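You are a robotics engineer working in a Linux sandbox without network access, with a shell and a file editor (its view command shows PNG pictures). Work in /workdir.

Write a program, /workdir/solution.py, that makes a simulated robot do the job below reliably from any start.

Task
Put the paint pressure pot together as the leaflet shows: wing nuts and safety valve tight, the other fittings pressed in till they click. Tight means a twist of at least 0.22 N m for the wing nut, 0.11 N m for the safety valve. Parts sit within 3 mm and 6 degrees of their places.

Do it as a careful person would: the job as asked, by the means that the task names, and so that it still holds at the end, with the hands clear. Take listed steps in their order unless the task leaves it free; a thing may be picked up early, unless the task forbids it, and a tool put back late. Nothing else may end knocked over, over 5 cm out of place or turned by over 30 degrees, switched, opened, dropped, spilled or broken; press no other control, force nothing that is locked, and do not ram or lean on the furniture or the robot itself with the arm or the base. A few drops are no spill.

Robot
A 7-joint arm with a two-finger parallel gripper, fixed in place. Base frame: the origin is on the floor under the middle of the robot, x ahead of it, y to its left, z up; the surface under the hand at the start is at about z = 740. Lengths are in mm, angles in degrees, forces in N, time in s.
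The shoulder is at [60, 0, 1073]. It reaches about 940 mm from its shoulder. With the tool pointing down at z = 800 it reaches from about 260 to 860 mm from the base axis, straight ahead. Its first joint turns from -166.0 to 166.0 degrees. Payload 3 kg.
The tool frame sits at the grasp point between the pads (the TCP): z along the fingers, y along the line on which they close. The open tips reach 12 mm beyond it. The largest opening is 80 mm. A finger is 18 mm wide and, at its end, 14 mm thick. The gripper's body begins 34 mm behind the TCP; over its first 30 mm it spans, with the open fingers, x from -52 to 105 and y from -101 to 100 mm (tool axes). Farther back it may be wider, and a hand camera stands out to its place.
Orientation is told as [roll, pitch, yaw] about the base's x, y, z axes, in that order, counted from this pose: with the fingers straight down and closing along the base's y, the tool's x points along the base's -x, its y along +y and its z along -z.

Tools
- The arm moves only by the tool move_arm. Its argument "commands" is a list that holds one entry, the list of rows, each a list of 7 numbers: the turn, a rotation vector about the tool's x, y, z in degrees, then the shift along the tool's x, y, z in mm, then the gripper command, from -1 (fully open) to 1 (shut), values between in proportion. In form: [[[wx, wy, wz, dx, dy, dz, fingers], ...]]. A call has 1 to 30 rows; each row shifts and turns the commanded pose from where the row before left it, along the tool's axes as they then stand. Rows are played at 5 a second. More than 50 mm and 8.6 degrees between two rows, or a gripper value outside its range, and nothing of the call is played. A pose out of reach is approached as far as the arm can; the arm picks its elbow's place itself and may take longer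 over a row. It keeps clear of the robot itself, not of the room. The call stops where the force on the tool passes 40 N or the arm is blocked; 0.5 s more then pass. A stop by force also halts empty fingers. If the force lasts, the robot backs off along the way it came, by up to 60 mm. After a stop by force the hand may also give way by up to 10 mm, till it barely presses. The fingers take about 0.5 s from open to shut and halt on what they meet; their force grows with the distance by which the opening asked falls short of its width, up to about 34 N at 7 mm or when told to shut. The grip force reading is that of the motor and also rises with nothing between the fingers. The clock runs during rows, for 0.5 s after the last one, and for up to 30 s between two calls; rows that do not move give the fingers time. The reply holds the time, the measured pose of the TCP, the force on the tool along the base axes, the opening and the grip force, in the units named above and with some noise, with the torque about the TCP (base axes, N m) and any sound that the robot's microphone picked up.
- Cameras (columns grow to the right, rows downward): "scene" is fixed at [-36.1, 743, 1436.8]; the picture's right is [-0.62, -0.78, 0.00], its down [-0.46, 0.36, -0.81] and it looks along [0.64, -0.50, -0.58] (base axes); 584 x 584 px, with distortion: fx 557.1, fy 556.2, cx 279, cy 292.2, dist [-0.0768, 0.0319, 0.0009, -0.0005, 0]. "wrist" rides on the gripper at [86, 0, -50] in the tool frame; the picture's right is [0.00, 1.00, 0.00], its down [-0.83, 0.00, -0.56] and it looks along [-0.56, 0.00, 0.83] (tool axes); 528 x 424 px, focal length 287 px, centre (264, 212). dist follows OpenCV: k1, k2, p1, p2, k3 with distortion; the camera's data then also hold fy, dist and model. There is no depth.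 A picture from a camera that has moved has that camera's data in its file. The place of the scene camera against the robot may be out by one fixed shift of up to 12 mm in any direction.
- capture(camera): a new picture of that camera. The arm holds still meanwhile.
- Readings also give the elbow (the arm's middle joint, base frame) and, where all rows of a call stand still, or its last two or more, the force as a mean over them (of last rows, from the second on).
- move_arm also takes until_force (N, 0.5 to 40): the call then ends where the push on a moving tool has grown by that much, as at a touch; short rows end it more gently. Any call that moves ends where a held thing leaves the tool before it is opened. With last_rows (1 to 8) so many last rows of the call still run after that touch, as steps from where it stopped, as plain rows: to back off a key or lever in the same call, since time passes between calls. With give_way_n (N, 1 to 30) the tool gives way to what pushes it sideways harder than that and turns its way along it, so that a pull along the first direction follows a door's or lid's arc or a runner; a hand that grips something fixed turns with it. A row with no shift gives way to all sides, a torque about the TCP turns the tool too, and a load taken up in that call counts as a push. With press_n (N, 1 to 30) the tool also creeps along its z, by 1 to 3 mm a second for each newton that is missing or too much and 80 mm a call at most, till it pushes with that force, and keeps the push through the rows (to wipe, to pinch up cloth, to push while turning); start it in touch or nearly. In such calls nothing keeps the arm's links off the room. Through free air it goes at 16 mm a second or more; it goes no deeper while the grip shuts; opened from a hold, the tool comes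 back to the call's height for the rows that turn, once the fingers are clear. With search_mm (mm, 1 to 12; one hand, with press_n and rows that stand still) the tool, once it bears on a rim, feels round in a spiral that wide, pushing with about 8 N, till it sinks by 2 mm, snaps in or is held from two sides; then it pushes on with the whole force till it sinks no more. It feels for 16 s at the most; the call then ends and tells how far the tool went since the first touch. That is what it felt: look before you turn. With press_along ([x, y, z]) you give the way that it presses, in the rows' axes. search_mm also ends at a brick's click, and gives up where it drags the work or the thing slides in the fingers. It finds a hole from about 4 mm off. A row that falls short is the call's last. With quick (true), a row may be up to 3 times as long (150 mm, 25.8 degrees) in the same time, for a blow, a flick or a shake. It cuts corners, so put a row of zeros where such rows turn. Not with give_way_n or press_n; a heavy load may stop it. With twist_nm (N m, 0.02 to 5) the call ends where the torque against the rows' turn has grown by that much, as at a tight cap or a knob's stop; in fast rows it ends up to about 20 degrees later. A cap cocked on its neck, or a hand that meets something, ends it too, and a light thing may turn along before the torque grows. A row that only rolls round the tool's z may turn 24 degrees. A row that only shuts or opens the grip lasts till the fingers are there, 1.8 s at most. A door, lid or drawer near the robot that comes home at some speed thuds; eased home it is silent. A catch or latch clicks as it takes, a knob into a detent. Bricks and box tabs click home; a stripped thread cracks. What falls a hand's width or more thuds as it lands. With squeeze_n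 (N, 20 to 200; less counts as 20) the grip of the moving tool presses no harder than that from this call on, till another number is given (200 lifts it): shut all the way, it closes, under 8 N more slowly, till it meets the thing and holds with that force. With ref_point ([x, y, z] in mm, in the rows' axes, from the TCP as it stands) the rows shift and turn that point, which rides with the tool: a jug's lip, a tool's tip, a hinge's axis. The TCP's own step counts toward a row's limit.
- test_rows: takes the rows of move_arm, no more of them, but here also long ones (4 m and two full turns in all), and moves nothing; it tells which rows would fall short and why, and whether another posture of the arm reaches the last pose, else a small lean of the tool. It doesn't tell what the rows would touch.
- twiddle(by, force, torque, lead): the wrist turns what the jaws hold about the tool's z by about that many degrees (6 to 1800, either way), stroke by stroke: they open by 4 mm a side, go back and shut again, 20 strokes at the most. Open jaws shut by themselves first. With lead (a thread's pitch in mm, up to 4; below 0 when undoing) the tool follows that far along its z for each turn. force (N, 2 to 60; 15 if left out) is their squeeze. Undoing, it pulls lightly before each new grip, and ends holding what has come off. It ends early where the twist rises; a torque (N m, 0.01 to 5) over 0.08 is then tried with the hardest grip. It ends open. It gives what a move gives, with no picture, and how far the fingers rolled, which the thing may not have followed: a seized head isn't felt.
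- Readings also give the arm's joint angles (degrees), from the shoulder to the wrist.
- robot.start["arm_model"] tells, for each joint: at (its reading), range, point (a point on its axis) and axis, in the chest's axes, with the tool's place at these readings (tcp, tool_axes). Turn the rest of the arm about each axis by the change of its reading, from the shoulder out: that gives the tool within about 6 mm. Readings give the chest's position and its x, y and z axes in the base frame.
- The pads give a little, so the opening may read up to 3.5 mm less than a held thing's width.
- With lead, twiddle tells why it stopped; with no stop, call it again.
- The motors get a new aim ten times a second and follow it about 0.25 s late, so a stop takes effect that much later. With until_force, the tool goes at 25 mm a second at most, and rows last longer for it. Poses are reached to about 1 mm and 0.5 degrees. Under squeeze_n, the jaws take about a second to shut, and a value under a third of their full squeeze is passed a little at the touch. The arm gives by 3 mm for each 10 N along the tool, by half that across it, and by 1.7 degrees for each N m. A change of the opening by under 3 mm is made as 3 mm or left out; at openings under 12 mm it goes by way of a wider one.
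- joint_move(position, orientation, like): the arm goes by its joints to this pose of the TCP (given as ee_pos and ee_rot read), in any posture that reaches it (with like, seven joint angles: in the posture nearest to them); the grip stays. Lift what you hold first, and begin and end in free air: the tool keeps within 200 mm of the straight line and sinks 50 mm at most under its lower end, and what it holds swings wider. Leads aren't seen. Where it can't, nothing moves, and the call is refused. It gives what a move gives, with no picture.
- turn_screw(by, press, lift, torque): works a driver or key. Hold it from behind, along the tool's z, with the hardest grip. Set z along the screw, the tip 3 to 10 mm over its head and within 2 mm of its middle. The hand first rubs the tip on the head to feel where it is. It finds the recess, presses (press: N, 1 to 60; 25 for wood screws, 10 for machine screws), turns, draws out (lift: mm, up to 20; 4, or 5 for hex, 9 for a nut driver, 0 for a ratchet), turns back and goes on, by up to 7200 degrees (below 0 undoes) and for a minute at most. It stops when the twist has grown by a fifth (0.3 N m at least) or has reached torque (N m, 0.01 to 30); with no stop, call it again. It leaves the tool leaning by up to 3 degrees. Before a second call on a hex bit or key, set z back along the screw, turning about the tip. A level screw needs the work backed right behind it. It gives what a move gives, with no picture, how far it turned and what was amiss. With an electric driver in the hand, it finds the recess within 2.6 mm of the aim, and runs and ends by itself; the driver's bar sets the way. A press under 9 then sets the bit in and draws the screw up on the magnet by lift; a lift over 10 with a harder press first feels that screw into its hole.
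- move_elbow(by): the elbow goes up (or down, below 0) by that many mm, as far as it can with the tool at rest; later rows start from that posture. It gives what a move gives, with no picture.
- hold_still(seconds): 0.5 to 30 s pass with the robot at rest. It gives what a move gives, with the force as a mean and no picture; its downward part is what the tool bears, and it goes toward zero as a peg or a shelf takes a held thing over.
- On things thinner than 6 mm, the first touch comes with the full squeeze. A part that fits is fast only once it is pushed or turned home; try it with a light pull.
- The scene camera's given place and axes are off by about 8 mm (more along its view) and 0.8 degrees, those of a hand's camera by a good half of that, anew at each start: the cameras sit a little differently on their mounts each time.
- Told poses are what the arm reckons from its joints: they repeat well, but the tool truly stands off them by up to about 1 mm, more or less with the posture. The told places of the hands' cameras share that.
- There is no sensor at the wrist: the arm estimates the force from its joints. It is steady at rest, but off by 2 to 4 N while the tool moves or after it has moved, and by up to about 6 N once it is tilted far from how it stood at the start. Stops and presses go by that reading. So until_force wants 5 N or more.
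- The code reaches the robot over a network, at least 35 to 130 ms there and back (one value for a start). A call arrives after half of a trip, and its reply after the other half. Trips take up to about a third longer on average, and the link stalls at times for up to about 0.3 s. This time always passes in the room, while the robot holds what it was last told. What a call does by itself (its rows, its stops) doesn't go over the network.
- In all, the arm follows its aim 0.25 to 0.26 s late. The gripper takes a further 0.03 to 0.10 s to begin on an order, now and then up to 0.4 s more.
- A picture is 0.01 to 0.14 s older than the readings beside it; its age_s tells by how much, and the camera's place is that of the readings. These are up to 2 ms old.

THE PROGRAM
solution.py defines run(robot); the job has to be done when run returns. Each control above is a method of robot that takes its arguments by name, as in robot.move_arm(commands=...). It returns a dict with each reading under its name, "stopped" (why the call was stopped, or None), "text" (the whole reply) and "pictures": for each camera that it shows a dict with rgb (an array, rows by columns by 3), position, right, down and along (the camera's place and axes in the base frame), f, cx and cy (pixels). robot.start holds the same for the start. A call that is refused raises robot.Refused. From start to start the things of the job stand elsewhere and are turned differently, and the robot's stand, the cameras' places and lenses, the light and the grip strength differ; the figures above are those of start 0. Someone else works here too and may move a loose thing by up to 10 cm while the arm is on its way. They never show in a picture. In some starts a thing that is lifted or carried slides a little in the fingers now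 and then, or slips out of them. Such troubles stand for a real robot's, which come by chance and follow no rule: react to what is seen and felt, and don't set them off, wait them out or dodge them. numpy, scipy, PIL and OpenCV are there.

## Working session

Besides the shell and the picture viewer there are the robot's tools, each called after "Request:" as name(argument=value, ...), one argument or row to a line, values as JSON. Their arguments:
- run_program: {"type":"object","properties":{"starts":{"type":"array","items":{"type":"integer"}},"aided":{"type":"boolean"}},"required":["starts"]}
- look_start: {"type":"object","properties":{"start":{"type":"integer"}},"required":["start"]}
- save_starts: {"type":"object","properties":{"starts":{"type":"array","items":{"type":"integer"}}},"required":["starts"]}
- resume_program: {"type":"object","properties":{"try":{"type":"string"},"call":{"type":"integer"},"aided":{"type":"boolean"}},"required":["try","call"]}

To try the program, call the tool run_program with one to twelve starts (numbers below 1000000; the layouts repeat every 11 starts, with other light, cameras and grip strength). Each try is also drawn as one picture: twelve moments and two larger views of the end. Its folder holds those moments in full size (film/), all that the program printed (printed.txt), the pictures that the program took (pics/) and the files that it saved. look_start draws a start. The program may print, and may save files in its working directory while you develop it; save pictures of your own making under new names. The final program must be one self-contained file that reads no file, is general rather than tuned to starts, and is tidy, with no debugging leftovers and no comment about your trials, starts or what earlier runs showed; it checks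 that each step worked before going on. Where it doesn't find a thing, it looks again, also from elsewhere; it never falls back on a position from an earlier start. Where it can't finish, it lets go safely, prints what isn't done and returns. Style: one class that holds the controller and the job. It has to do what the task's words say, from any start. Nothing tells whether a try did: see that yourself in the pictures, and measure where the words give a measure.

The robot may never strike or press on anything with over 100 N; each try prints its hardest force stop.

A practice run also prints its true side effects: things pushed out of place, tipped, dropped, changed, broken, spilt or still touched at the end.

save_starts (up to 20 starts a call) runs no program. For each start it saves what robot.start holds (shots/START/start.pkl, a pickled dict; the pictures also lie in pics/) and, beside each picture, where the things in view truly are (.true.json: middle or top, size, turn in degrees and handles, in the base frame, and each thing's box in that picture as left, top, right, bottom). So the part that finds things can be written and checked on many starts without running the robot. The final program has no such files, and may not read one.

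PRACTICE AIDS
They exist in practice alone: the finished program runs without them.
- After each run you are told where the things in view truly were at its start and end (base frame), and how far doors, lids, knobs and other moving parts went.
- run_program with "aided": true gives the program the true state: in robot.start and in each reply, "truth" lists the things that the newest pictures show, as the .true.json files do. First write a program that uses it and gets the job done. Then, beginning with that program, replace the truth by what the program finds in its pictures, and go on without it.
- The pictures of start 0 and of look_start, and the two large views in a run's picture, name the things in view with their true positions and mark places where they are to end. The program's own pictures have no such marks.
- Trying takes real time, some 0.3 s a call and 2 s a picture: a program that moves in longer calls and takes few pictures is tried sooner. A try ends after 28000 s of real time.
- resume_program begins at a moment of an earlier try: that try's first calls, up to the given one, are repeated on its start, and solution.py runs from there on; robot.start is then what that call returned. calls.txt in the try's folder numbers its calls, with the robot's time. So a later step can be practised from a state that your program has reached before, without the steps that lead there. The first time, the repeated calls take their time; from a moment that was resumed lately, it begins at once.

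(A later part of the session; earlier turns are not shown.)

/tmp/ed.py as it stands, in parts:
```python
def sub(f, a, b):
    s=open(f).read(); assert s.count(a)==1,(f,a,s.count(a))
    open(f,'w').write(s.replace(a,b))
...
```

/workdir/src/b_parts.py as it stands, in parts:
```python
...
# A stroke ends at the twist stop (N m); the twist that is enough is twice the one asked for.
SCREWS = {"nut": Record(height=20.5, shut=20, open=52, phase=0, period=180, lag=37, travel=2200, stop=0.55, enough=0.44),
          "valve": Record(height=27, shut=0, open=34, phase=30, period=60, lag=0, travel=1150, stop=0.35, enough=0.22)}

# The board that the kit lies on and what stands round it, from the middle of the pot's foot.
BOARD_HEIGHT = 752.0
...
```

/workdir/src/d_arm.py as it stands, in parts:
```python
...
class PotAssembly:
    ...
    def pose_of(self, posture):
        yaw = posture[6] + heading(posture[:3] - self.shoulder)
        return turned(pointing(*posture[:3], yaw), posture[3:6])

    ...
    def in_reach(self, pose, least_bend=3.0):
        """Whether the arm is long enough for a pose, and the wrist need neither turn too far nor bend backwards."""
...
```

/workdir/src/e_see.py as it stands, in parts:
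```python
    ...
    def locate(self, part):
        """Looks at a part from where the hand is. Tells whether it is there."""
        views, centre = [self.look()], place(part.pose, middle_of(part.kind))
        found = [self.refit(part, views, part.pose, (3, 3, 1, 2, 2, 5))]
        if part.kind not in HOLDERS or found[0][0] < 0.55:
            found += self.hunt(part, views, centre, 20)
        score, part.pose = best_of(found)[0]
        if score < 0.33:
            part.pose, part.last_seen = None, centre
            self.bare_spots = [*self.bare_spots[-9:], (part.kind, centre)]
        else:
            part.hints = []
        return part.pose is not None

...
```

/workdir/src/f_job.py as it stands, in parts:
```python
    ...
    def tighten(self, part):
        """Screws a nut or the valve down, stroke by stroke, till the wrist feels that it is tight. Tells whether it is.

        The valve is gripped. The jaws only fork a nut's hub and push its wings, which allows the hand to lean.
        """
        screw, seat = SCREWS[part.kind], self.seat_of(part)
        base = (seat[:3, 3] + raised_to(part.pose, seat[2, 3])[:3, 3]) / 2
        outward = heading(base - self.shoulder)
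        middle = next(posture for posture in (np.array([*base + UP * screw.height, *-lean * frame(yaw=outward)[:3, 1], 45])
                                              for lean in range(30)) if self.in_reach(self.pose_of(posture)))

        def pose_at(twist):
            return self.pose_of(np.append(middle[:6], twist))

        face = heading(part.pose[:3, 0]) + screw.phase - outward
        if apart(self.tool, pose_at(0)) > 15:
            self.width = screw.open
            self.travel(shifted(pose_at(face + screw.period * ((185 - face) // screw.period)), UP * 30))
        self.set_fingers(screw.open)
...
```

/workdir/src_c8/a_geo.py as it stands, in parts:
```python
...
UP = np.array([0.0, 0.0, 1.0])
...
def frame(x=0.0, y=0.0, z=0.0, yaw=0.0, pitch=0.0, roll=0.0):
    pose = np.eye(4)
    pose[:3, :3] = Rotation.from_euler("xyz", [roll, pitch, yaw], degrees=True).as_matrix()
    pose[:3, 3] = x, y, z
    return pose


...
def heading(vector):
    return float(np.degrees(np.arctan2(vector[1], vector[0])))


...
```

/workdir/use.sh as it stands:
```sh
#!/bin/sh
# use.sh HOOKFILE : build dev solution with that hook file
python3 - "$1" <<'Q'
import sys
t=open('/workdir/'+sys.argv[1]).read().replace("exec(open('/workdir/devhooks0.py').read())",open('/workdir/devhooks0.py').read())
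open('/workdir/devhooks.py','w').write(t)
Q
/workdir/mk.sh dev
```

```bash
cd /workdir && cat t32.py; cat ed.py; cat sum.sh; cat devhooks0.py; ls runs | tail -20; awk 'length>120{print FILENAME": "FNR": "length}' src/*.py
```

```text
from dv import *
import re
for r in sorted(sum((glob.glob(a) for a in sys.argv[1:]),[])):
    L=open(r+'/log.txt').read().splitlines(); S={}
    for i,l in enumerate(L):
        m=re.match(r'\[(\d+)\] locate (\w+) (True|False)',l)
        if m:
            sc=[]
            for k in L[i-2:i]:
                a=re.search(r'refit \w+ ([\d.]+)',k); b=re.search(r'hunt \w+ \[([\d.]+)',k)
                if k.startswith('[%s]'%m[1]): sc+=[float(x[1]) for x in (a,b) if x]
            S.setdefault(m[2],[]).append(max(sc)*(1 if m[3]=='True' else -1))
    fs=sorted(glob.glob(r+'/v0*.pkl')); v=lv(fs[12]); 
    hs=[l.split('hunt nut')[1] for l in L if 'hunt nut' in l][0]
    print(r[5:],'faint %.2f'%v.faint,'nut min %.2f med %.2f'%(min(S['nut']),np.median(S['nut'])),' '.join('%s %.2f'%(k[:3],min(x)) for k,x in S.items() if k!='nut'),'| survey',hs)
def sub(f, a, b):
    s=open(f).read(); assert s.count(a)==1,(f,a,s.count(a))
    open(f,'w').write(s.replace(a,b))
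def between(f, a, b, new):
    s=open(f).read(); i=s.index(a); j=s.index(b,i) if b else len(s)
    open(f,'w').write(s[:i]+new+s[j:])
G='/workdir/src/a_geo.py'; V='/workdir/src/c_vision.py'; B='/workdir/src/b_parts.py'; D='/workdir/src/d_arm.py'; E='/workdir/src/e_see.py'; F='/workdir/src/f_job.py'
#!/bin/sh
for r in "$@"; do echo "== $r $(grep STATE $r/log.txt | tail -1)"; grep 'TROUBLE\|put_down\|set_aside\|locate.*False\|survey .*None\|sight.*None' $r/log.txt | grep -v STATE | sed -e 's/ (true.*//' -e 's/  */ /g' | cut -c1-${W:-130} | head -${N:-12}
grep 'feel_twist\|tighten' $r/log.txt | awk '/feel/{printf "%s ",$3} /tighten/{printf "(%s) ",$NF} END{print ""}'
grep '] sight' $r/log.txt | grep -v None | sed -e 's/ ERR.*//' -e 's/^[^ ]* sight //' -e 's/ y.*//' -e 's/  */ /g' -e 's/\[ /[/' | awk '$1!="nut"{printf "%s; ",$0} END{print ""}'; done
import builtins
LOG = open('log.txt', 'w')
def say(s, *a, loud=False):
    line = ' '.join(str(x) for x in ('[%d]' % s.robot.n, *a))
    print(line, file=LOG, flush=True); print('#', line, file=s.robot.log, flush=True)
    if loud: print(line, flush=True)
Dev.say = say
def trace(name, after):
    base = getattr(PotAssembly, name)
    def f(s, *a, **k):
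        try: r = base(s, *a, **k)
        except RuntimeError as e:
            if not getattr(e, 'told', 0): s.say('TROUBLE in', name, e); e.told = 1
            raise
        s.say(name, *after(s, r, *a)); return r
    setattr(Dev, name, f)
def rel(s, part, T): return (inverse(s.seat_of(part)) @ T)
trace('calibrate', lambda s, r: (desc(s.pot.pose), s.err('pot', s.pot.pose), 'camera', s.camera[:3, 3]))
trace('survey', lambda s, r, *a: ['%s %s;' % (p.kind, None if p.pose is None else (place(inverse(s.board), p.pose[:3, 3]).round().tolist(), round(tilt(p.pose)))) for p in s.parts if not p.placed])
trace('refit', lambda s, r, p, *a: (p.kind, '%.2f' % r[0], desc(r[1])))
trace('hunt', lambda s, r, p, *a: (p.kind, np.round([x[0] for x in r[:6]], 2).tolist()))
trace('locate', lambda s, r, p: (p.kind, r, desc(p.pose), s.err(p.kind, p.pose)))
trace('plan_grip', lambda s, r, p: (p.kind, '%.0f' % r.cost, r.tool is not None and (s.posture(r.tool), round(r.width), r.then, r.margin)))
trace('look_for', lambda s, r, p: (p.kind, desc(p.pose), s.err(p.kind, p.pose)))
trace('pick', lambda s, r, p, g: (p.kind, 'op', s.opening, 'hold', s.hold[:3, 3], s.hold[:3, 2].round(2).tolist()))
trace('look_at_hold', lambda s, r, v: ('%.2f' % r, s.hold[:3, 3], swing(-UP, s.hold[:3, 2]), s.err(s.held.kind, v.tool @ s.hold)))
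trace('look_at_pot', lambda s, r, v: (desc(s.pot.pose), s.err('pot', s.pot.pose)))
trace('stand_up', lambda s, r, p: (desc(p.pose),))
trace('put_down', lambda s, r: ())
trace('bring', lambda s, r, p: (desc(rel(s, p, s.tool @ s.hold)),))
trace('lower', lambda s, r, p: (desc(rel(s, p, s.tool @ s.hold)), s.reply['ft_force']))
trace('press_home', lambda s, r, p: (desc(rel(s, p, s.tool @ s.hold)), s.reply['ft_force']))
trace('tighten', lambda s, r, p, *a: (p.kind, desc(p.pose), 'tight %s turned %.0f' % (r, p.turned)))
trace('feel_twist', lambda s, r, *a: ('%.2f' % r,))
trace('sight', lambda s, r, p: (p.kind, desc(r), s.err(p.kind, None if r is None else s.seat_of(p) @ r)))
trace('inspect', lambda s, r, p, *a: (p.kind,))
trace('feel_for_seat', lambda s, r, p, *a: (p.kind, s.off_seat(p)))
trace('set_aside', lambda s, r: ())
_assemble = PotAssembly.assemble
def assemble(s, p):
    if p.done: return
    _assemble(s, p); s.save(p.kind)
Dev.assemble = assemble
def dev_run(s):
    if s.board is not None: s.calibrate = lambda: None; s.survey_ = True
    s.run()
Dev.dev_run = dev_run
def persist(s, step, *a):
    if s.__dict__.pop('calibrate', None): return
    if s.__dict__.pop('survey_', None): return
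    PotAssembly.persist(s, step, *a)
    if step.__name__ == 'f' and not a and s.surveys == 1 and not any(p.placed for p in s.parts): s.save('survey')
Dev.persist = persist
036_start87
037_start80
037_start82
037_start83
037_start85
038_start81
038_start84
038_start86
038_start90
038_start93
038_start96
039_start81
040_start84
041_start84
042_start100
042_start102
042_start105
042_start84
042_start92
042_start99
src/b_parts.py: 55: 121
src/f_job.py: 334: 123
```

```bash
cd /workdir && cat src/a_geo.py
```

```text
"""Assembles the paint pressure pot in the order of its leaflet.

Things are found by fitting their known shapes to the edges in the hand camera's pictures.
Poses are 4 x 4 matrices in the robot's base frame; lengths are in mm, angles in degrees.
"""
from contextlib import suppress
from functools import lru_cache
from itertools import combinations, product
from types import SimpleNamespace as Record

import cv2
import numpy as np
from scipy.spatial.transform import Rotation

# ---------------------------------------------------------------- poses

UP = np.array([0.0, 0.0, 1.0])
FINGERS_DOWN = np.diag([-1.0, 1.0, -1.0, 1.0])
inverse = np.linalg.inv
norm = np.linalg.norm


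def frame(x=0.0, y=0.0, z=0.0, yaw=0.0, pitch=0.0, roll=0.0):
    pose = np.eye(4)
    pose[:3, :3] = Rotation.from_euler("xyz", [roll, pitch, yaw], degrees=True).as_matrix()
    pose[:3, 3] = x, y, z
    return pose


def place(pose, points):
    return np.asarray(points, float) @ pose[:3, :3].T + pose[:3, 3]


def shifted(pose, by):
    pose = pose.copy()
    pose[:3, 3] += by
    return pose


def turned(pose, rotation_vector, about=None):
    """The pose turned by a rotation vector (base axes) about a point, by default its origin."""
    about = pose[:3, 3] if about is None else np.asarray(about, float)
    turn = np.eye(4)
    turn[:3, :3] = Rotation.from_rotvec(rotation_vector, degrees=True).as_matrix()
    turn[:3, 3] = about - turn[:3, :3] @ about
    return turn @ pose


def turn_of(matrix):
    return Rotation.from_matrix(matrix[:3, :3]).as_rotvec(degrees=True)


def swing(start, end):
    """The shortest rotation vector that takes one direction to another."""
    axis = np.cross(start, end)
    return axis / max(norm(axis), 1e-9) * np.degrees(np.arctan2(norm(axis), np.dot(start, end)))


def tilt(pose):
    return float(np.degrees(np.arccos(np.clip(pose[2, 2], -1, 1))))


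def heading(vector):
    return float(np.degrees(np.arctan2(vector[1], vector[0])))


def apart(a, b):
    return float(norm(a[:3, 3] - b[:3, 3]))


def wrapped(angle, period=360.0):
    return (angle + period / 2) % period - period / 2


def raised_to(pose, z):
    return shifted(pose, UP * (z - pose[2, 3]))


def levelled(pose):
    return turned(pose, swing(pose[:3, 2], UP))


def mean_pose(poses):
    mean = shifted(np.eye(4), np.mean([pose[:3, 3] for pose in poses], 0))
    mean[:3, :3] = Rotation.from_matrix([pose[:3, :3] for pose in poses]).mean().as_matrix()
    return mean


# ---------------------------------------------------------------- shapes


def ring(radius, count):
    angle = np.arange(count) * 2 * np.pi / count
    return radius * np.stack([np.cos(angle), np.sin(angle)], 1)


def at_height(outline, z):
    return np.column_stack([outline, np.full(len(outline), float(z))])


def line_points(starts, ends, spacing):
    """Points at about that spacing along straight lines, with their tangents."""
    lengths = norm(ends - starts, axis=1)
    counts = np.round(lengths / spacing).astype(int)
    line = np.repeat(np.arange(len(counts)), counts)
    share = (np.arange(len(line)) - (np.cumsum(counts) - counts)[line] + 0.5) / counts[line]
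    run = (ends - starts)[line]
    return starts[line] + share[:, None] * run, run / lengths[line, None]


def make_solid(skin, smooth=False, **form):
    middle = (skin.min(0) + skin.max(0)) / 2
    return Record(skin=skin, middle=middle, size=norm(skin - middle, axis=1).max(), smooth=smooth, **form)


def cylinder(radius, z0, z1, at=(0, 0), bore=0.0, top=None, smooth=False):
    """A round solid along z. With top, its radius runs to that value. Of a smooth one only the outline shows."""
    radii = radius, radius if top is None else top
    skin = [at_height(ring(r, 8 + int(1.5 * r)) + at, z)
            for r, z in np.linspace((radii[0], z0), (radii[1], z1), 2 + int((z1 - z0) / 12))]
    return make_solid(np.vstack(skin), smooth, round=True, radii=radii, z=(z0, z1), at=np.array(at, float), bore=bore)


def prism(outline, z0, z1, axes=(0, 1, 2)):
    """A convex outline drawn out from z0 to z1. axes tells which column is x, y and z."""
    low, high = (at_height(np.array(outline, float), z)[:, list(axes)] for z in (z0, z1))
    onward = np.roll(low, -1, 0)
    normals = np.vstack([np.cross(onward - low, high - low), high[:2] - low[:2]])
    anchors = np.vstack([low, low[0], high[0]])
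    normals *= (np.sign(((anchors - (low + high).mean(0) / 2) * normals).sum(1)) / norm(normals, axis=1))[:, None]
    starts, ends = np.vstack([low, high, low]), np.vstack([onward, np.roll(high, -1, 0), high])
    return make_solid(np.vstack([low, high, line_points(starts, ends, 5)[0]]), round=False, normals=normals,
                      offsets=(normals * anchors).sum(1), starts=starts, ends=ends)


def box(x0, x1, y0, y1, z0, z1):
    return prism([(x0, y0), (x1, y0), (x1, y1), (x0, y1)], z0, z1)


def hexagon(radius, z0, z1, at=(0, 0)):
    return prism(ring(radius, 6) + at, z0, z1)


def solid_edges(solid, eye, spacing):
    """Points and tangents along a solid's edges and along its outline as seen from the eye."""
    if not solid.round:
        return [line_points(solid.starts, solid.ends, spacing)]
    found = []
    for radius, z in [*zip(solid.radii, solid.z), *((solid.bore, z) for z in solid.z if solid.bore)]:
        unit = ring(1.0, max(6, int(2 * np.pi * radius / spacing)))
        found.append((at_height(radius * unit + solid.at, z), at_height(unit[:, ::-1] * (-1, 1), 0)))
    to_eye = eye[:2] - solid.at
    slope = (solid.radii[1] - solid.radii[0]) / (solid.z[1] - solid.z[0])
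    cosine = (solid.radii[0] + slope * (eye[2] - solid.z[0])) / max(norm(to_eye), 1e-6)
    if abs(cosine) < 1:
        angle = np.arctan2(to_eye[1], to_eye[0]) + np.arccos(cosine) * np.array([-1, 1])
        unit = np.stack([np.cos(angle), np.sin(angle)], 1)
        found.append(line_points(*(at_height(r * unit + solid.at, z) for r, z in zip(solid.radii, solid.z)), spacing))
    return found


def within_radius(start, run, radius, growth):
    """The stretch of each ray (start + t * run) that lies within radius + t * growth of the z axis."""
    a = (run[:, :2] ** 2).sum(1) - growth ** 2
    b = (start[:, :2] * run[:, :2]).sum(1) - radius * growth
    a = np.where(np.abs(a) < 1e-9, 1e-9, a)
    root = np.sqrt(np.maximum(b * b - a * ((start[:, :2] ** 2).sum(1) - radius ** 2), 0))
    first, last = (-b - root) / a, (-b + root) / a
    steep = a < 0
    return (np.where(steep & (growth < 0), -np.inf, first), np.where(steep & (growth > 0), np.inf, last))


def hidden(solids, points, eye, skin=0.2):
    """Which points have one of the solids between them and the eye."""
    run = eye - points
    run[np.abs(run) < 1e-9] = 1e-9
    blocked = np.zeros(len(points), bool)
    for solid in solids:
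        if solid.round:
            start = points - (*solid.at, 0)
            ends = (np.array([solid.z[0] + skin, solid.z[1] - skin]) - start[:, 2:]) / run[:, 2:]
            slope = (solid.radii[1] - solid.radii[0]) / (solid.z[1] - solid.z[0])
            radius = solid.radii[0] - skin + slope * (start[:, 2] - solid.z[0])
            first, last = within_radius(start, run, radius, slope * run[:, 2])
            first, last = np.maximum(first, ends.min(1)).clip(min=0), np.minimum(last, ends.max(1)).clip(max=1)
            inside = first < last
            if solid.bore:
                opens, closes = within_radius(start, run, solid.bore + skin, np.zeros(len(run)))
                inside &= (first < opens) | (last > closes)
        else:
            rate = run @ solid.normals.T + 1e-12
            reach = (solid.offsets - skin - points @ solid.normals.T) / rate
            inside = np.where(rate < 0, reach, 0).max(1).clip(min=0) < np.where(rate > 0, reach, 1).min(1).clip(max=1)
        blocked |= inside
    return blocked


def outside(solid, points):
    """How far at least each point lies outside a solid."""
    if not solid.round:
        return (points @ solid.normals.T - solid.offsets).max(1)
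    radius, z = norm(points[:, :2] - solid.at, axis=1), points[:, 2]
    inner = solid.bore - radius if solid.bore else z - np.inf
    return np.max([radius - max(solid.radii), inner, solid.z[0] - z, z - solid.z[1]], axis=0)


def touches(bodies, others, margin):
    """Whether any of the bodies, given as (shape, pose), comes within the margin of one of the others."""
    for (shape, pose), (other, other_pose) in product(bodies, others):
        there = inverse(other_pose) @ pose
        middles, sizes = place(there, [solid.middle for solid in shape]), np.array([solid.size for solid in shape])
        for obstacle in other:
            for index in np.flatnonzero(outside(obstacle, middles) - sizes < margin):
                if (outside(obstacle, place(there, shape[index].skin)).min() < margin
                        or outside(shape[index], place(inverse(there), obstacle.skin)).min() < margin):
                    return True
    return False


def skin_of(shape):
    return np.vstack([solid.skin for solid in shape])
```

```bash
cd /workdir && cat src/c_vision.py
```

```text
# ---------------------------------------------------------------- pictures


def make_view(picture):
    """A picture with its edges. Its screens are (shape, pose) pairs that always stand in its way."""
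    rgb, focal = picture["rgb"], picture["f"]
    if picture.get("dist") is not None:
        lens = np.array([[focal, 0, picture["cx"]], [0, picture.get("fy", focal), picture["cy"]], [0, 0, 1]])
        ideal = lens.copy()
        ideal[1, 1] = focal
        rgb = cv2.undistort(rgb, lens, np.array(picture["dist"], float), None, ideal)
    pose = np.eye(4)
    left, _, right = np.linalg.svd(np.array([picture[axis] for axis in ("right", "down", "along")]).T)
    pose[:3, :3], pose[:3, 3] = left @ right, picture["position"]
    tone = cv2.GaussianBlur(np.sqrt(rgb.astype(np.float32) + 4), (0, 0), 0.8)
    dx, dy = cv2.Sobel(tone, cv2.CV_32F, 1, 0) / 8, cv2.Sobel(tone, cv2.CV_32F, 0, 1) / 8
    grain = float(np.median(np.sqrt((dx ** 2 + dy ** 2).sum(2))))
    return Record(rgb=rgb, focal=focal, centre=np.array([picture["cx"], picture["cy"]]) - 0.5,
                  size=np.array(rgb.shape[1::-1]), pose=pose, dx=dx, dy=dy,
                  faint=max(0.12, 2.5 * grain), screens=[], maps={})


def project(view, points):
    local = (points - view.pose[:3, 3]) @ view.pose[:3, :3]
    depth = np.maximum(local[..., 2:], 1.0)
    return view.focal * local[..., :2] / depth + view.centre, depth[..., 0]


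def in_picture(view, pixels, border=3):
    return ((pixels > border) & (pixels < view.size - 1 - border)).all(-1)


def in_sight(view, points, others=()):
    seen = in_picture(view, project(view, points)[0])
    for shape, pose in [*view.screens, *others]:
        back = inverse(pose)
        seen[seen] = ~hidden(shape, place(back, points[seen]), place(back, view.pose[:3, 3]))
    return seen


def contour(view, shape, pose, others=(), gap=4.0):
    """The edge points of a shape that show in a view, about gap pixels apart.

    Gives the points, their normals in the picture, and the share that nothing else hides.
    """
    eye = place(inverse(pose), view.pose[:3, 3])
    spacing = gap * norm(eye - shape[0].middle) / view.focal
    edges = [(points, tangents, points + solid.smooth * (points - eye))
             for solid in shape for points, tangents in solid_edges(solid, eye, spacing)]
    points, tangents, probes = (np.vstack(column) for column in zip(*edges))
    front = ~hidden(shape, probes, eye)
    points, tangents = place(pose, points[front]), tangents[front] @ pose[:3, :3].T
    seen = in_sight(view, points, others)
    points, tangents = points[seen], tangents[seen]
    run = (project(view, points + 0.1 * tangents)[0] - project(view, points)[0]) * 10 * spacing / gap
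    length = norm(run, axis=1)
    long = length > 0.25
    return points[long], (run[:, ::-1] * (1, -1))[long] / length[long, None], seen.mean() if len(seen) else 0.0


def nearest_edges(view, pixels, normals, span):
    """How far along its normal each pixel's best edge lies, within span, and how clear it is (0 to 1)."""
    steps = np.arange(-span - 0.5, span + 0.6, 0.5)
    spots = (pixels[:, None] + steps[:, None] * normals[:, None]).astype(np.float32)
    dx, dy = (cv2.remap(d, spots[..., 0], spots[..., 1], cv2.INTER_CUBIC) for d in (view.dx, view.dy))
    nx, ny = normals.T[:, :, None, None]
    across, along = norm(dx * nx + dy * ny, axis=2), norm(dx * ny - dy * nx, axis=2)
    before, middle, after = across[:, :-2], across[:, 1:-1], across[:, 2:]
    strength = np.maximum(across - 1.5 * along, 0)[:, 1:-1] * ((middle >= before) & (middle > after))
    clear = strength ** 2 / (strength ** 2 + view.faint ** 2)
    merit = strength / (strength + 3 * view.faint) * np.exp(-0.5 * (steps[1:-1] / span) ** 2)
    best = np.arange(len(pixels)), merit.argmax(1)
    between = 0.25 * (before - after)[best] / np.minimum((before + after - 2 * middle)[best], -1e-6)
    return steps[1:-1][best[1]] + between.clip(-0.25, 0.25), clear[best]


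def edge_equations(view, shape, pose, others, span):
    """Weighted equations that pull a shape's edges onto the picture's: points, slopes and misses."""
    points, normals, _ = contour(view, shape, pose, others, gap=3.0)
    if len(points) < 5:
        return np.zeros((0, 3)), np.zeros((0, 3)), np.zeros(0), np.zeros(0)
    pixels, depth = project(view, points)
    miss, clear = nearest_edges(view, pixels, normals, span)
    slope = np.column_stack([view.focal * normals, -(normals * (pixels - view.centre)).sum(1)]) / depth[:, None]
    return points, slope @ view.pose[:3, :3].T, miss, clear


def motion_rows(points, slope, about):
    """How the edges move in the picture as a body shifts (mm) and turns (degrees) about a point."""
    return np.hstack([slope, np.radians(np.cross(points - about, slope))])


def robust_step(rows, miss, clear, span, doubt, drift):
    """The change of the unknowns that best meets the edges, held back by doubt about their drift."""
    step = np.zeros(rows.shape[1])
    stiffness = 1 / np.asarray(doubt, float) ** 2
    for scale in (span, span / 2, span / 4):
        weight = clear / (1 + ((miss - rows @ step) / max(scale, 0.35)) ** 2) / max(1.0, span / 2) ** 2
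        step = np.linalg.solve(rows.T @ (rows * weight[:, None]) + np.diag(stiffness),
                               rows.T @ (weight * miss) - stiffness * drift)
    return step


def fit(views, shape, pose, doubt, others=(), spans=(5, 3, 2, 1.5, 1.5), axes=None):
    """The pose near the given one at which the shape best meets the views' edges.

    doubt tells how far the pose may be out: along each of the axes, then about each of them. These are given as a
    pose; by default they are the base's axes, drawn through the shape's middle.
    """
    axes = frame(*place(pose, shape[0].middle)) if axes is None else axes
    drift, pivot, axes = np.zeros(6), axes[:3, 3], np.kron(np.eye(2), axes[:3, :3])
    for span in spans:
        points, slope, miss, clear = (np.concatenate(column) for column in
                                      zip(*(edge_equations(view, shape, pose, others, span) for view in views)))
        step = robust_step(motion_rows(points, slope, pivot) @ axes, miss, clear, span, doubt, drift)
        pose, drift = shifted(turned(pose, (axes @ step)[3:], pivot), (axes @ step)[:3]), drift + step
    return pose


def fit_mount(views, shape, poses):
    """How the camera sits on the hand, from the poses at which one upright thing showed in several views.

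    Gives the camera's pose in the tool's axes and the thing's pose; the views are corrected.
    """
    pose = levelled(raised_to(mean_pose(poses), BOARD_HEIGHT))
    mount = mean_pose([inverse(view.tool) @ pose @ inverse(seen) @ view.pose for view, seen in zip(views, poses)])
    for span in (4, 3, 2, 1.5, 1.5):
        equations = []
        for view in views:
            view.pose = view.tool @ mount
            points, slope, miss, clear = edge_equations(view, shape, pose, (), span)
            camera = -motion_rows(points, slope, view.pose[:3, 3]) @ np.kron(np.eye(2), view.pose[:3, :3])
            equations.append((np.hstack([camera, motion_rows(points, slope, pose[:3, 3])[:, (0, 1, 5)]]), miss, clear))
        step = robust_step(*(np.concatenate(column) for column in zip(*equations)), span, [10] * 9, np.zeros(9))
        mount = mount @ shifted(turned(np.eye(4), step[3:6]), step[:3])
        pose = shifted(turned(pose, UP * step[8]), (*step[6:8], 0))
    for view in views:
        view.pose = view.tool @ mount
    return mount, pose


def support(view, shape, pose, others=()):
    """The share of a shape's visible edges that the picture bears out, and the share that is visible."""
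    points, normals, visible = contour(view, shape, pose, others, gap=2.0)
    if len(points) < 12:
        return 0.0, 0.0
    miss, clear = nearest_edges(view, project(view, points)[0], normals, 1.5)
    return float((clear * np.exp(-0.5 * (miss / 0.9) ** 2)).mean()), visible


def edge_maps(view, slack):
    """For eight edge directions, how well each pixel lies on such an edge, within slack pixels."""
    if slack not in view.maps:
        xx, xy, yy = (view.dx ** 2).sum(2), (view.dx * view.dy).sum(2), (view.dy ** 2).sum(2)
        power, direction = np.hypot(xx - yy, 2 * xy), np.arctan2(2 * xy, xx - yy)
        clear = power / (power + (2 * view.faint) ** 2)
        disc = cv2.getStructuringElement(cv2.MORPH_ELLIPSE, (2 * slack - 1,) * 2)
        maps = np.array([cv2.GaussianBlur(cv2.dilate(
            clear * np.maximum(np.cos(direction - k * np.pi / 4), 0).astype(np.float32) ** 2, disc), (0, 0), slack / 2)
            for k in range(8)])
        view.maps[slack] = maps - 0.6 * maps.mean(0)
    return view.maps[slack]


def slide(view, shape, pose, shifts, others=(), slack=2, gap=5.0):
    """Tries a pose at each of the shifts; gives the best match and that pose."""
    points, normals, visible = contour(view, shape, pose, others, gap)
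    if len(points) < 10 or visible < 0.25:
        return -1.0, pose
    keep = slice(None, None, 1 + len(points) // 150)
    direction = np.round(np.arctan2(normals[keep, 1], normals[keep, 0]) * 8 / np.pi).astype(int) % 8
    pixels = np.round(project(view, points[keep] + shifts[:, None])[0]).astype(int).clip(0, view.size - 1)
    match = edge_maps(view, slack)[direction, pixels[..., 1], pixels[..., 0]].mean(1)
    return float(match.max()), shifted(pose, shifts[match.argmax()])


def grid(reach, step):
    line = np.arange(-int(reach / step), int(reach / step) + 1) * step
    return at_height(np.stack(np.meshgrid(line, line), -1).reshape(-1, 2), 0)


def credit(views, shape, pose, others):
    """How well the views that show a shape bear it out, from 0 to 1; the nearer ones count more."""
    scores, visible = np.array([support(view, shape, pose, others) for view in views]).T
    weights = visible ** 2 / np.array([apart(view.pose, pose) for view in views]) ** 2
    return float(scores @ weights / weights.sum()) if visible.max() > 0.3 else 0.0


def without(view, others):
    """A copy of a view with the edges of known things wiped out."""
    keep = np.ones(view.dx.shape[:2], np.uint8)
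    for shape, pose in others:
        for pixel in project(view, contour(view, shape, pose, others, gap=2.0)[0])[0]:
            cv2.circle(keep, pixel.round().astype(int).tolist(), 2, 0, -1)
    return Record(**{**vars(view), "dx": view.dx * keep[..., None], "dy": view.dy * keep[..., None], "maps": {}})


def busy_ranges(view, points, size, others):
    """How far from the camera each point is; infinite where it is hidden or nothing shows round it."""
    pixels, depth = project(view, points)
    shown = in_sight(view, points, others) & in_picture(view, pixels, 12)
    if shown.any():
        window = int(2 * size * view.focal / np.median(depth[shown])) + 1
        busy = cv2.blur(edge_maps(view, 3).max(0), (window, window)) * window
        shown[shown] = busy[tuple(pixels[shown].astype(int).T[::-1])] > 3
    return np.where(shown, norm(points - view.pose[:3, 3], axis=1), np.inf)


def blueness(view):
    """How much blue each pixel shows for its green, as a share of what wood does."""
    if "blue" not in view.maps:
        _, green, blue = cv2.GaussianBlur(view.rgb.astype(np.float32) + 6, (0, 0), 1.2).transpose(2, 0, 1)
        view.maps["blue"] = blue / green / np.percentile(blue / green, 10)
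    return view.maps["blue"]


def colour_credit(view, kind, pose):
    """By how much the colour of a part's body speaks for it or against it."""
    body = SHAPES[kind][0]
    pixels = project(view, place(pose, body.middle + 0.92 * (body.skin - body.middle)))[0]
    pixels = tuple(pixels.round().astype(int).clip(0, view.size - 1).T[::-1])
    if kind in BRASS:
        return 1.25 if np.median(blueness(view)[pixels]) < 0.8 else 0.5
    green = view.rgb[..., 1]
    return 1.0 if np.median(green[pixels]) < MOST_GREEN.get(kind, 9) * np.percentile(green, 80) else 0.5


def best_of(found, count=None):
    return sorted(found, key=lambda pair: -pair[0])[:count]


def distinct(spots, gap):
    kept = []
    for spot in spots:
        if all(norm(spot - other) > gap for other in kept):
            kept.append(spot)
    return kept


def resting_matches(views, kind, poses, board, centre, reach, others):
    """Rough matches, as (match, pose), of a part that rests in one of the poses within reach of a point."""
    shape, middle = SHAPES[kind], place(poses[0], middle_of(kind))
    size = norm(skin_of(shape) - middle_of(kind), axis=1).max()
    step = (6 if size > 50 else 3.3) * np.clip(min(norm(view.pose[:3, 3] - centre) for view in views) / 300, 0.6, 1)
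    spots = grid(reach, step) + centre
    spots[:, 2] = ground_under(board, spots)
    spots = spots[np.isfinite(spots[:, 2]) & (place(inverse(board), spots)[:, 0] < 200)]
    ranges = np.array([busy_ranges(view, spots + middle, size, others) for view in views])
    shown = np.isfinite(ranges.min(0))
    tiles = np.column_stack([ranges.argmin(0), spots[:, :2] // (16 * step)]).astype(int)[shown]
    matches = []
    for tile in np.unique(tiles, axis=0):
        group = spots[shown][(tiles == tile).all(1)]
        spot = group[norm(group - group.mean(0), axis=1).argmin()]
        matches += best_of((slide(views[tile[0]], shape, shifted(pose, spot), group - spot, slack=3)
                            for pose in poses), 2)
    return matches


def brass_spots(views):
    """The points in space at which two views show a patch of brass, which has far less blue than wood."""
    rays, spots = [], []
    for view in views:
        _, _, patches, middles = cv2.connectedComponentsWithStats((blueness(view) < 0.65).astype(np.uint8))
        ways = at_height((middles[1:][patches[1:, cv2.CC_STAT_AREA] > 40] - view.centre) / view.focal, 1)
        rays += [(view.pose[:3, 3], way) for way in ways @ view.pose[:3, :3].T]
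    for (eye, way), (other_eye, other_way) in combinations(rays, 2):
        depths = np.linalg.lstsq(np.column_stack([way, -other_way]), other_eye - eye, rcond=None)[0]
        ends = np.array([eye + depths[0] * way, other_eye + depths[1] * other_way])
        if depths.min() > 60 and norm(ends[0] - ends[1]) < 8 and -15 < ends[0, 2] - BOARD_HEIGHT < 250:
            spots.append(ends.mean(0))
    return distinct(spots, 6)


def tumbled_matches(views, kind, spots, others):
    """Rough matches of a part, however it leans, with its brass head or else its middle at one of the spots."""
    anchor, step, reach = (UP * BRASS[kind], 6, 4) if kind in BRASS else (middle_of(kind), 18, 8)
    turns = [frame(yaw=yaw, roll=over) @ frame(yaw=spin) @ frame(*-anchor) for over in range(0, 181, step)
             for yaw in np.linspace(0, 360, 1 + int(360 / step * np.sin(np.radians(over))), endpoint=False)
             for spin in range(0, 180, 30 if kind == "nut" else 180)]
    matches = []
    for spot in spots:
        seeing = [(view, grid(reach, 2) @ view.pose[:3, :3].T) for view in views
                  if in_sight(view, spot[None], others)[0]]
        if seeing and not touches([([cylinder(0.1, 0, 0.1)], frame(*spot))], others, 2):
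            poses = [shifted(turn, spot) for turn in turns if spot[2] + turn[2, 3] > BOARD_HEIGHT - 20]
            tries = [[slide(view, SHAPES[kind], pose, shifts, slack=3) for view, shifts in seeing] for pose in poses]
            tries = best_of(((np.mean([match for match, _ in row]), row) for row in tries), 4)
            matches += [(match, mean_pose([pose for _, pose in row])) for match, row in tries]
    return matches


def refine(views, kind, pose, others):
    """Fits a part from a rough match. Gives (credit, pose)."""
    shape = SHAPES[kind]
    near = [view for view in views if contour(view, shape, pose, others)[2] > 0.3] or views
    pose = fit(near, shape, pose, (5, 5, 2, 4, 4, 10), others, spans=(6, 4, 3))
    pose = fit(near, shape, pose, (5, 5, 5, 10, 10, 10), others, spans=(4, 3, 2, 1.5, 1.5))
    visible = max(contour(view, shape, pose, others)[2] for view in near)
    colour = max(colour_credit(view, kind, pose) for view in near)
    return credit(near, shape, pose, others) * min(1, visible / 0.8) * colour, pose


def find_bench(view, shoulder):
    """The board's pose from a wide view of the room, or None if the board doesn't show."""
    tries = []
    for spot in grid(900, 210) + (*shoulder[:2], BOARD_HEIGHT):
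        if 350 < norm((spot - shoulder)[:2]) < 1000 and in_picture(view, project(view, spot)[0]):
            for yaw in heading(spot - shoulder) + np.arange(-72, 73, 4):
                tries.append(slide(view, BENCH, frame(*spot, yaw), grid(100, 10), slack=4, gap=12))
    fits = [fit([view], BENCH, pose, (15, 15, 15, 1, 1, 3), spans=(10, 8, 5, 3, 2, 2))
            for _, pose in best_of(tries, 8)]
    scores = [support(view, BENCH, pose)[0] for pose in fits]
    if not fits or max(scores) < 0.4:
        return None
    pose = fits[int(np.argmax(scores))]
    return frame(*pose[:2, 3], BOARD_HEIGHT, heading(pose[:3, 0]))
```

```bash
cd /workdir && python3 t32.py 'runs/042*' 'runs/038*' 2>&1 | cut -c1-220; grep 'locate nut' -B2 runs/042_start84/log.txt | cut -c1-150 | head -60
```

```text
038_start81 faint 0.13 nut min 0.61 med 0.69 lin 0.81 gas 0.90 lid 0.80 | survey  [0.67, 0.67, 0.64, 0.63, 0.62, 0.61]
038_start84 faint 0.27 nut min 0.41 med 0.52 lin 0.69 gas 0.70 lid 0.81 | survey  [0.53, 0.53, 0.5, 0.49, 0.46, 0.46]
038_start86 faint 0.12 nut min 0.61 med 0.70 lin 0.77 gas 0.89 lid 0.84 val 0.67 tub 0.74 gau 0.85 reg 0.71 kno 0.86 | survey  [0.72, 0.66, 0.66, 0.66, 0.6, 0.58]
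038_start90 faint 0.18 nut min 0.57 med 0.63 lin 0.79 gas 0.84 lid 0.85 val 0.62 tub 0.71 gau 0.93 reg 0.66 kno 0.82 | survey  [0.63, 0.61, 0.6, 0.58, 0.58, 0.57]
038_start93 faint 0.12 nut min 0.60 med 0.70 lin 0.83 gas 0.87 lid 0.82 val 0.66 tub 0.71 gau 0.90 reg 0.72 kno 0.81 | survey  [0.64, 0.63, 0.62, 0.62, 0.56, 0.56]
038_start96 faint 0.15 nut min 0.54 med 0.64 lin 0.75 gas 0.84 lid 0.84 val 0.64 tub 0.75 gau 0.81 reg 0.67 kno 0.82 | survey  [0.64, 0.63, 0.63, 0.58, 0.58, 0.57]
042_start100 faint 0.14 nut min 0.50 med 0.65 lin 0.80 gas 0.88 lid 0.83 val 0.68 tub 0.73 gau 0.85 reg 0.72 kno 0.90 | survey  [0.64, 0.64, 0.61, 0.6, 0.58, 0.58]
042_start102 faint 0.16 nut min 0.56 med 0.65 lin 0.91 gas 0.89 lid 0.81 val 0.70 tub 0.74 gau 0.87 reg 0.75 kno -0.05 | survey  [0.68, 0.67, 0.63, 0.58, 0.57, 0.57]
042_start105 faint 0.28 nut min 0.60 med 0.70 lin 0.79 gas 0.89 lid 0.82 val 0.69 tub 0.73 gau 0.95 reg 0.74 kno 0.84 | survey  [0.73, 0.72, 0.7, 0.69, 0.66, 0.66]
042_start84 faint 0.28 nut min -0.32 med 0.36 lin 0.72 gas 0.77 lid 0.78 | survey  [0.55, 0.55, 0.53, 0.5, 0.49, 0.47]
042_start92 faint 0.19 nut min 0.55 med 0.65 lin 0.80 gas 0.84 lid 0.85 val 0.66 tub 0.74 gau 0.92 reg 0.71 kno 0.85 | survey  [0.61, 0.61, 0.6, 0.59, 0.58, 0.58]
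042_start99 faint 0.18 nut min 0.60 med 0.62 lin 0.76 gas 0.86 lid 0.83 val 0.63 tub 0.73 gau 0.87 reg 0.71 kno 0.77 | survey  [0.73, 0.7, 0.62, 0.62, 0.6, 0.6]
[165] refit nut 0.35 [477.2 464.3 760.3] t93.1 y-79.1
[165] hunt nut [0.54, 0.54, 0.22, 0.21, 0.17, 0.17]
[165] locate nut True [476.4 464.9 760. ] t90.4 y-76.1 ERR [ 0.7 -0.7 -0.1] (true t90 y-76.0)
--
[187] refit nut 0.34 [546.1 336.4 752.1] t1.3 y-128.7
[187] hunt nut [0.63, 0.63, 0.28, 0.27, 0.24, 0.24]
[187] locate nut True [546.9 337.4 750.9] t1.8 y154.0 ERR [ 0.6  0.1 -1. ] (true t0 y-26.0)
--
[191] refit nut 0.56 [546.5 337.6 751.6] t1.4 y154.7
[191] hunt nut [0.54, 0.34, 0.29, 0.27, 0.25, 0.15]
[191] locate nut True [546.5 337.6 751.6] t1.4 y154.7 ERR [ 0.4  0.4 -0.3] (true t0 y-26.0)
--
[255] refit nut 0.29 [528.7 475.9 759.3] t87.8 y99.5
[255] hunt nut [0.53, 0.53, 0.37, 0.34, 0.27, 0.2]
[255] locate nut True [529.  475.7 760. ] t90.3 y99.6 ERR [-0.1 -0.4 -0. ] (true t90 y99.0)
--
[280] refit nut 0.37 [548.1 333.6 752. ] t0.9 y-133.7
[280] hunt nut [0.55, 0.55, 0.28, 0.27, 0.23, 0.22]
[280] locate nut True [547.9 333.6 752.1] t0.4 y65.8 ERR [-0.1 -1.3  0.2] (true t0 y66.0)
--
[350] refit nut 0.25 [592.4 503.7 762.1] t119.5 y-96.7
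[350] hunt nut [0.68, 0.68, 0.68, 0.68, 0.23, 0.2]
[350] locate nut True [590.7 504.3 760. ] t90.1 y-93.9 ERR [0.6 0.1 0. ] (true t90 y-94.0)
--
[375] refit nut 0.36 [547.7 333.8 752.2] t0.6 y-132.2
[375] hunt nut [0.59, 0.58, 0.29, 0.24, 0.24, 0.24]
[375] locate nut True [547.6 333.7 752.3] t0.1 y64.9 ERR [ 0.6 -1.2  0.4] (true t0 y65.0)
--
[434] refit nut 0.54 [420.9  50.5 748. ] t82.7 y102.4
[434] hunt nut [0.52, 0.52, 0.3, 0.27, 0.22, 0.22]
[434] locate nut True [420.9  50.5 748. ] t82.7 y102.4 ERR [ 0.5 -0.6  0.5] (true t84 y103.0)
--
[463] refit nut 0.64 [427.   50.1 748.5] t80.2 y115.0
[463] hunt nut [0.6, 0.4, 0.33, 0.25, 0.24, 0.23]
[463] locate nut True [427.   50.1 748.5] t80.2 y115.0 ERR [ 0.5 -0.5  0.4] (true t79 y114.0)
--
[482] refit nut 0.06 [530.8 348.8 760.5] t80.2 y45.7
[482] hunt nut [0.6, 0.6, 0.6, 0.24, 0.21, 0.2]
[482] locate nut True [540.6 357.4 760.2] t90.6 y67.2 ERR [0.8 0.1 0. ] (true t90 y67.0)
--
[486] refit nut 0.61 [540.5 357.6 760.3] t91.5 y66.6
[486] hunt nut [0.61, 0.61, 0.31, 0.26, 0.23, 0.23]
[486] locate nut True [540.5 357.6 760.3] t91.7 y66.5 ERR [ 0.6  0.1 -0.1] (true t90 y67.0)
--
[508] refit nut 0.21 [545.6 332.5 751.8] t1.0 y-134.6
[508] hunt nut [0.53, 0.34, 0.26, 0.25, 0.24, 0.22]
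[508] locate nut True [549.2 334.3 753. ] t1.0 y31.0 ERR [-0.6 -1.6  1.1] (true t0 y31.0)
--
[581] refit nut 0.08 [591.  -96.8 757.9] t85.9 y-95.6
[581] hunt nut [0.33, 0.29, 0.26, 0.25, 0.22, 0.16]
[581] locate nut True [585.  -87.4 763.2] t92.8 y-47.1 ERR [ -20.  -132.1 -141.3] (true t0 y15.0)
--
[625] refit nut 0.09 [ 503.1 -305.7  782.5] t91.2 y-179.5
[625] hunt nut [0.35, 0.31, 0.28, 0.26, 0.23, 0.19]
[625] locate nut True [ 482.7 -286.3  784.4] t98.8 y90.9 ERR [-103.4 -323.4 -121.3] (true t0 y15.0)
--
[629] refit nut 0.12 [ 482.1 -286.2  784.3] t98.9 y89.7
[629] hunt nut [0.2, 0.17, 0.17, 0.16, 0.15, 0.15]
[629] locate nut False None 
--
```

```bash
cd /workdir && rm -rf src_c9 && cp -r src src_c9 && python3 - <<'P'
exec(open('/workdir/ed.py').read())
sub(E,"if score < 0.33:","if score < 0.42:")
sub(B,'''SCREWS = {"nut": Record(height=20.5, shut=20, open=52, phase=0, period=180, lag=37, travel=2200, stop=0.55, enough=0.44),
          "valve": Record(height=27, shut=0, open=34, phase=30, period=60, lag=0, travel=1150, stop=0.35, enough=0.22)}''',
'''SCREWS = {
    "nut": Record(height=20.5, shut=20, open=52, phase=0, period=180, lag=37, travel=2200, stop=0.55, enough=0.44),
    "valve": Record(height=27, shut=0, open=34, phase=30, period=60, lag=0, travel=1150, stop=0.35, enough=0.22),
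}''')
sub(F,'''        outward = heading(base - self.shoulder)
        middle = next(posture for posture in (np.array([*base + UP * screw.height, *-lean * frame(yaw=outward)[:3, 1], 45])
                                              for lean in range(30)) if self.in_reach(self.pose_of(posture)))
''','''        outward = heading(base - self.shoulder)
        leaning = (np.array([*base + UP * screw.height, *-lean * frame(yaw=outward)[:3, 1], 45]) for lean in range(30))
        middle = next(posture for posture in leaning if self.in_reach(self.pose_of(posture)))
''')
P
awk 'length>120{print FILENAME": "FNR": "length}' src/*.py; ./use.sh devhooks0.py; cat devtail.py | head -80
```

```text
# ======== DEV TAIL
import pickle, time, os, traceback
np.set_printoptions(precision=1, suppress=True, linewidth=200)
SKIP = ('text', 'time_s', 'ee_pos', 'ee_rot', 'ft_force', 'wrist_torque', 'opening', 'gripper_force', 'joint angles', 'elbow',
        "joints allow a turn about the tool's z of", 'chest position', 'chest axes', 'pictures', 'truth', 'mean force', 'stops so far')
NAMES = dict(pot='pressure pot', liner='pot liner', gasket='lid gasket', lid='pot lid', nut='wing nut', valve='safety valve',
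             tube='pickup tube', gauge='pressure gauge', regulator='air regulator', knob='regulator knob')
def desc(T):
    return 'None' if T is None else '%s t%.1f y%.1f' % (T[:3, 3], tilt(T), heading(T[:3, 0]))
class Spy:
    def __init__(s, robot): s.r = robot; s.start = robot.start; s.Refused = robot.Refused; s.n = 0; s.truth = []; s.log = open('moves.txt', 'w')
    def __getattr__(s, name):
        def call(**k):
            s.n += 1
            l = getattr(s.r, name)(**k); s.last = l
            if l.get('truth') is not None: s.truth = l['truth']
            if 'ee_pos' in l:
                print(s.n, name[:4], len(k['commands'][0]) if 'commands' in k else '', {a: b for a, b in k.items() if a != 'commands'} or '', 't', l['time_s'], l['ee_pos'], l['ee_rot'], 'F', l['ft_force'], 'T', l['wrist_torque'], 'op', l['opening'], l['gripper_force'],
                      np.round(l['joint angles']).astype(int).tolist(), {a: str(b)[:90] for a, b in l.items() if a not in SKIP and b is not None} or '', file=s.log, flush=True)
            else: print(s.n, name, str(l.get('text'))[:150].replace('\n', ' ') if name != 'capture' else '', file=s.log, flush=True)
            return l
        return call
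class Dev(PotAssembly):
    depth = 0
    def say(s, *a):
        print('[%d]' % s.robot.n, *a, flush=True); print('#', *a, file=s.robot.log, flush=True)
    def look(s, *a, **k):
        v = super().look(*a, **k); l = s.robot.last
        pickle.dump(dict(l['pictures']['wrist'], pose=(v.tool[:3, 3], v.tool[:3, :3]), opening=s.opening, truth=l.get('truth'), mount=inverse(make_view(l['pictures']['wrist']).pose) @ v.pose, board=s.board,
                         things=[(t.kind, t.pose) for t in [s.pot, *s.parts]], held=s.held and s.held.kind, hold=s.hold), open('v%04d.pkl' % s.robot.n, 'wb'))
        return v
    def err(s, kind, T):
        if T is None: return ''
        P = skin_of(SHAPES[kind]); c = place(T, (P.min(0) + P.max(0)) / 2)
        L = [t for t in s.robot.truth if t['name'] == NAMES[kind]]
        if not L: return ''
        t = min(L, key=lambda t: norm(t['centre'] - c))
        return 'ERR %s (true t%s y%s)' % (c - t['centre'], t['tilt'], t['yaw'])
    def save(s, tag):
        pickle.dump({k: v for k, v in s.__dict__.items() if k != 'robot'}, open('state%04d.pkl' % s.robot.n, 'wb')); s.say('STATE', tag, 't', s.reply['time_s'], 'cpu %.0f' % time.process_time())
exec(open('/workdir/devhooks.py').read())
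def run(robot):
    spy = Spy(robot)
    if 'arm_model' in robot.start and robot.start['time_s'] < 0.2: job = Dev(spy)
    else:
        t, n, f = min((l.split() for l in open('/workdir/resume.txt')), key=lambda l: abs(float(l[0]) - robot.start['time_s']))
        job = Dev.__new__(Dev); job.__dict__.update(pickle.load(open(f, 'rb'))); [vars(p).setdefault('hints', []) for p in job.parts]; job.camera = job.camera @ job.__dict__.pop('mount', np.eye(4)); job.robot = spy; spy.n = int(n); job.note(robot.start); job.width = job.opening
    try: job.dev_run()
    except Exception: print(traceback.format_exc()[-900:])
```

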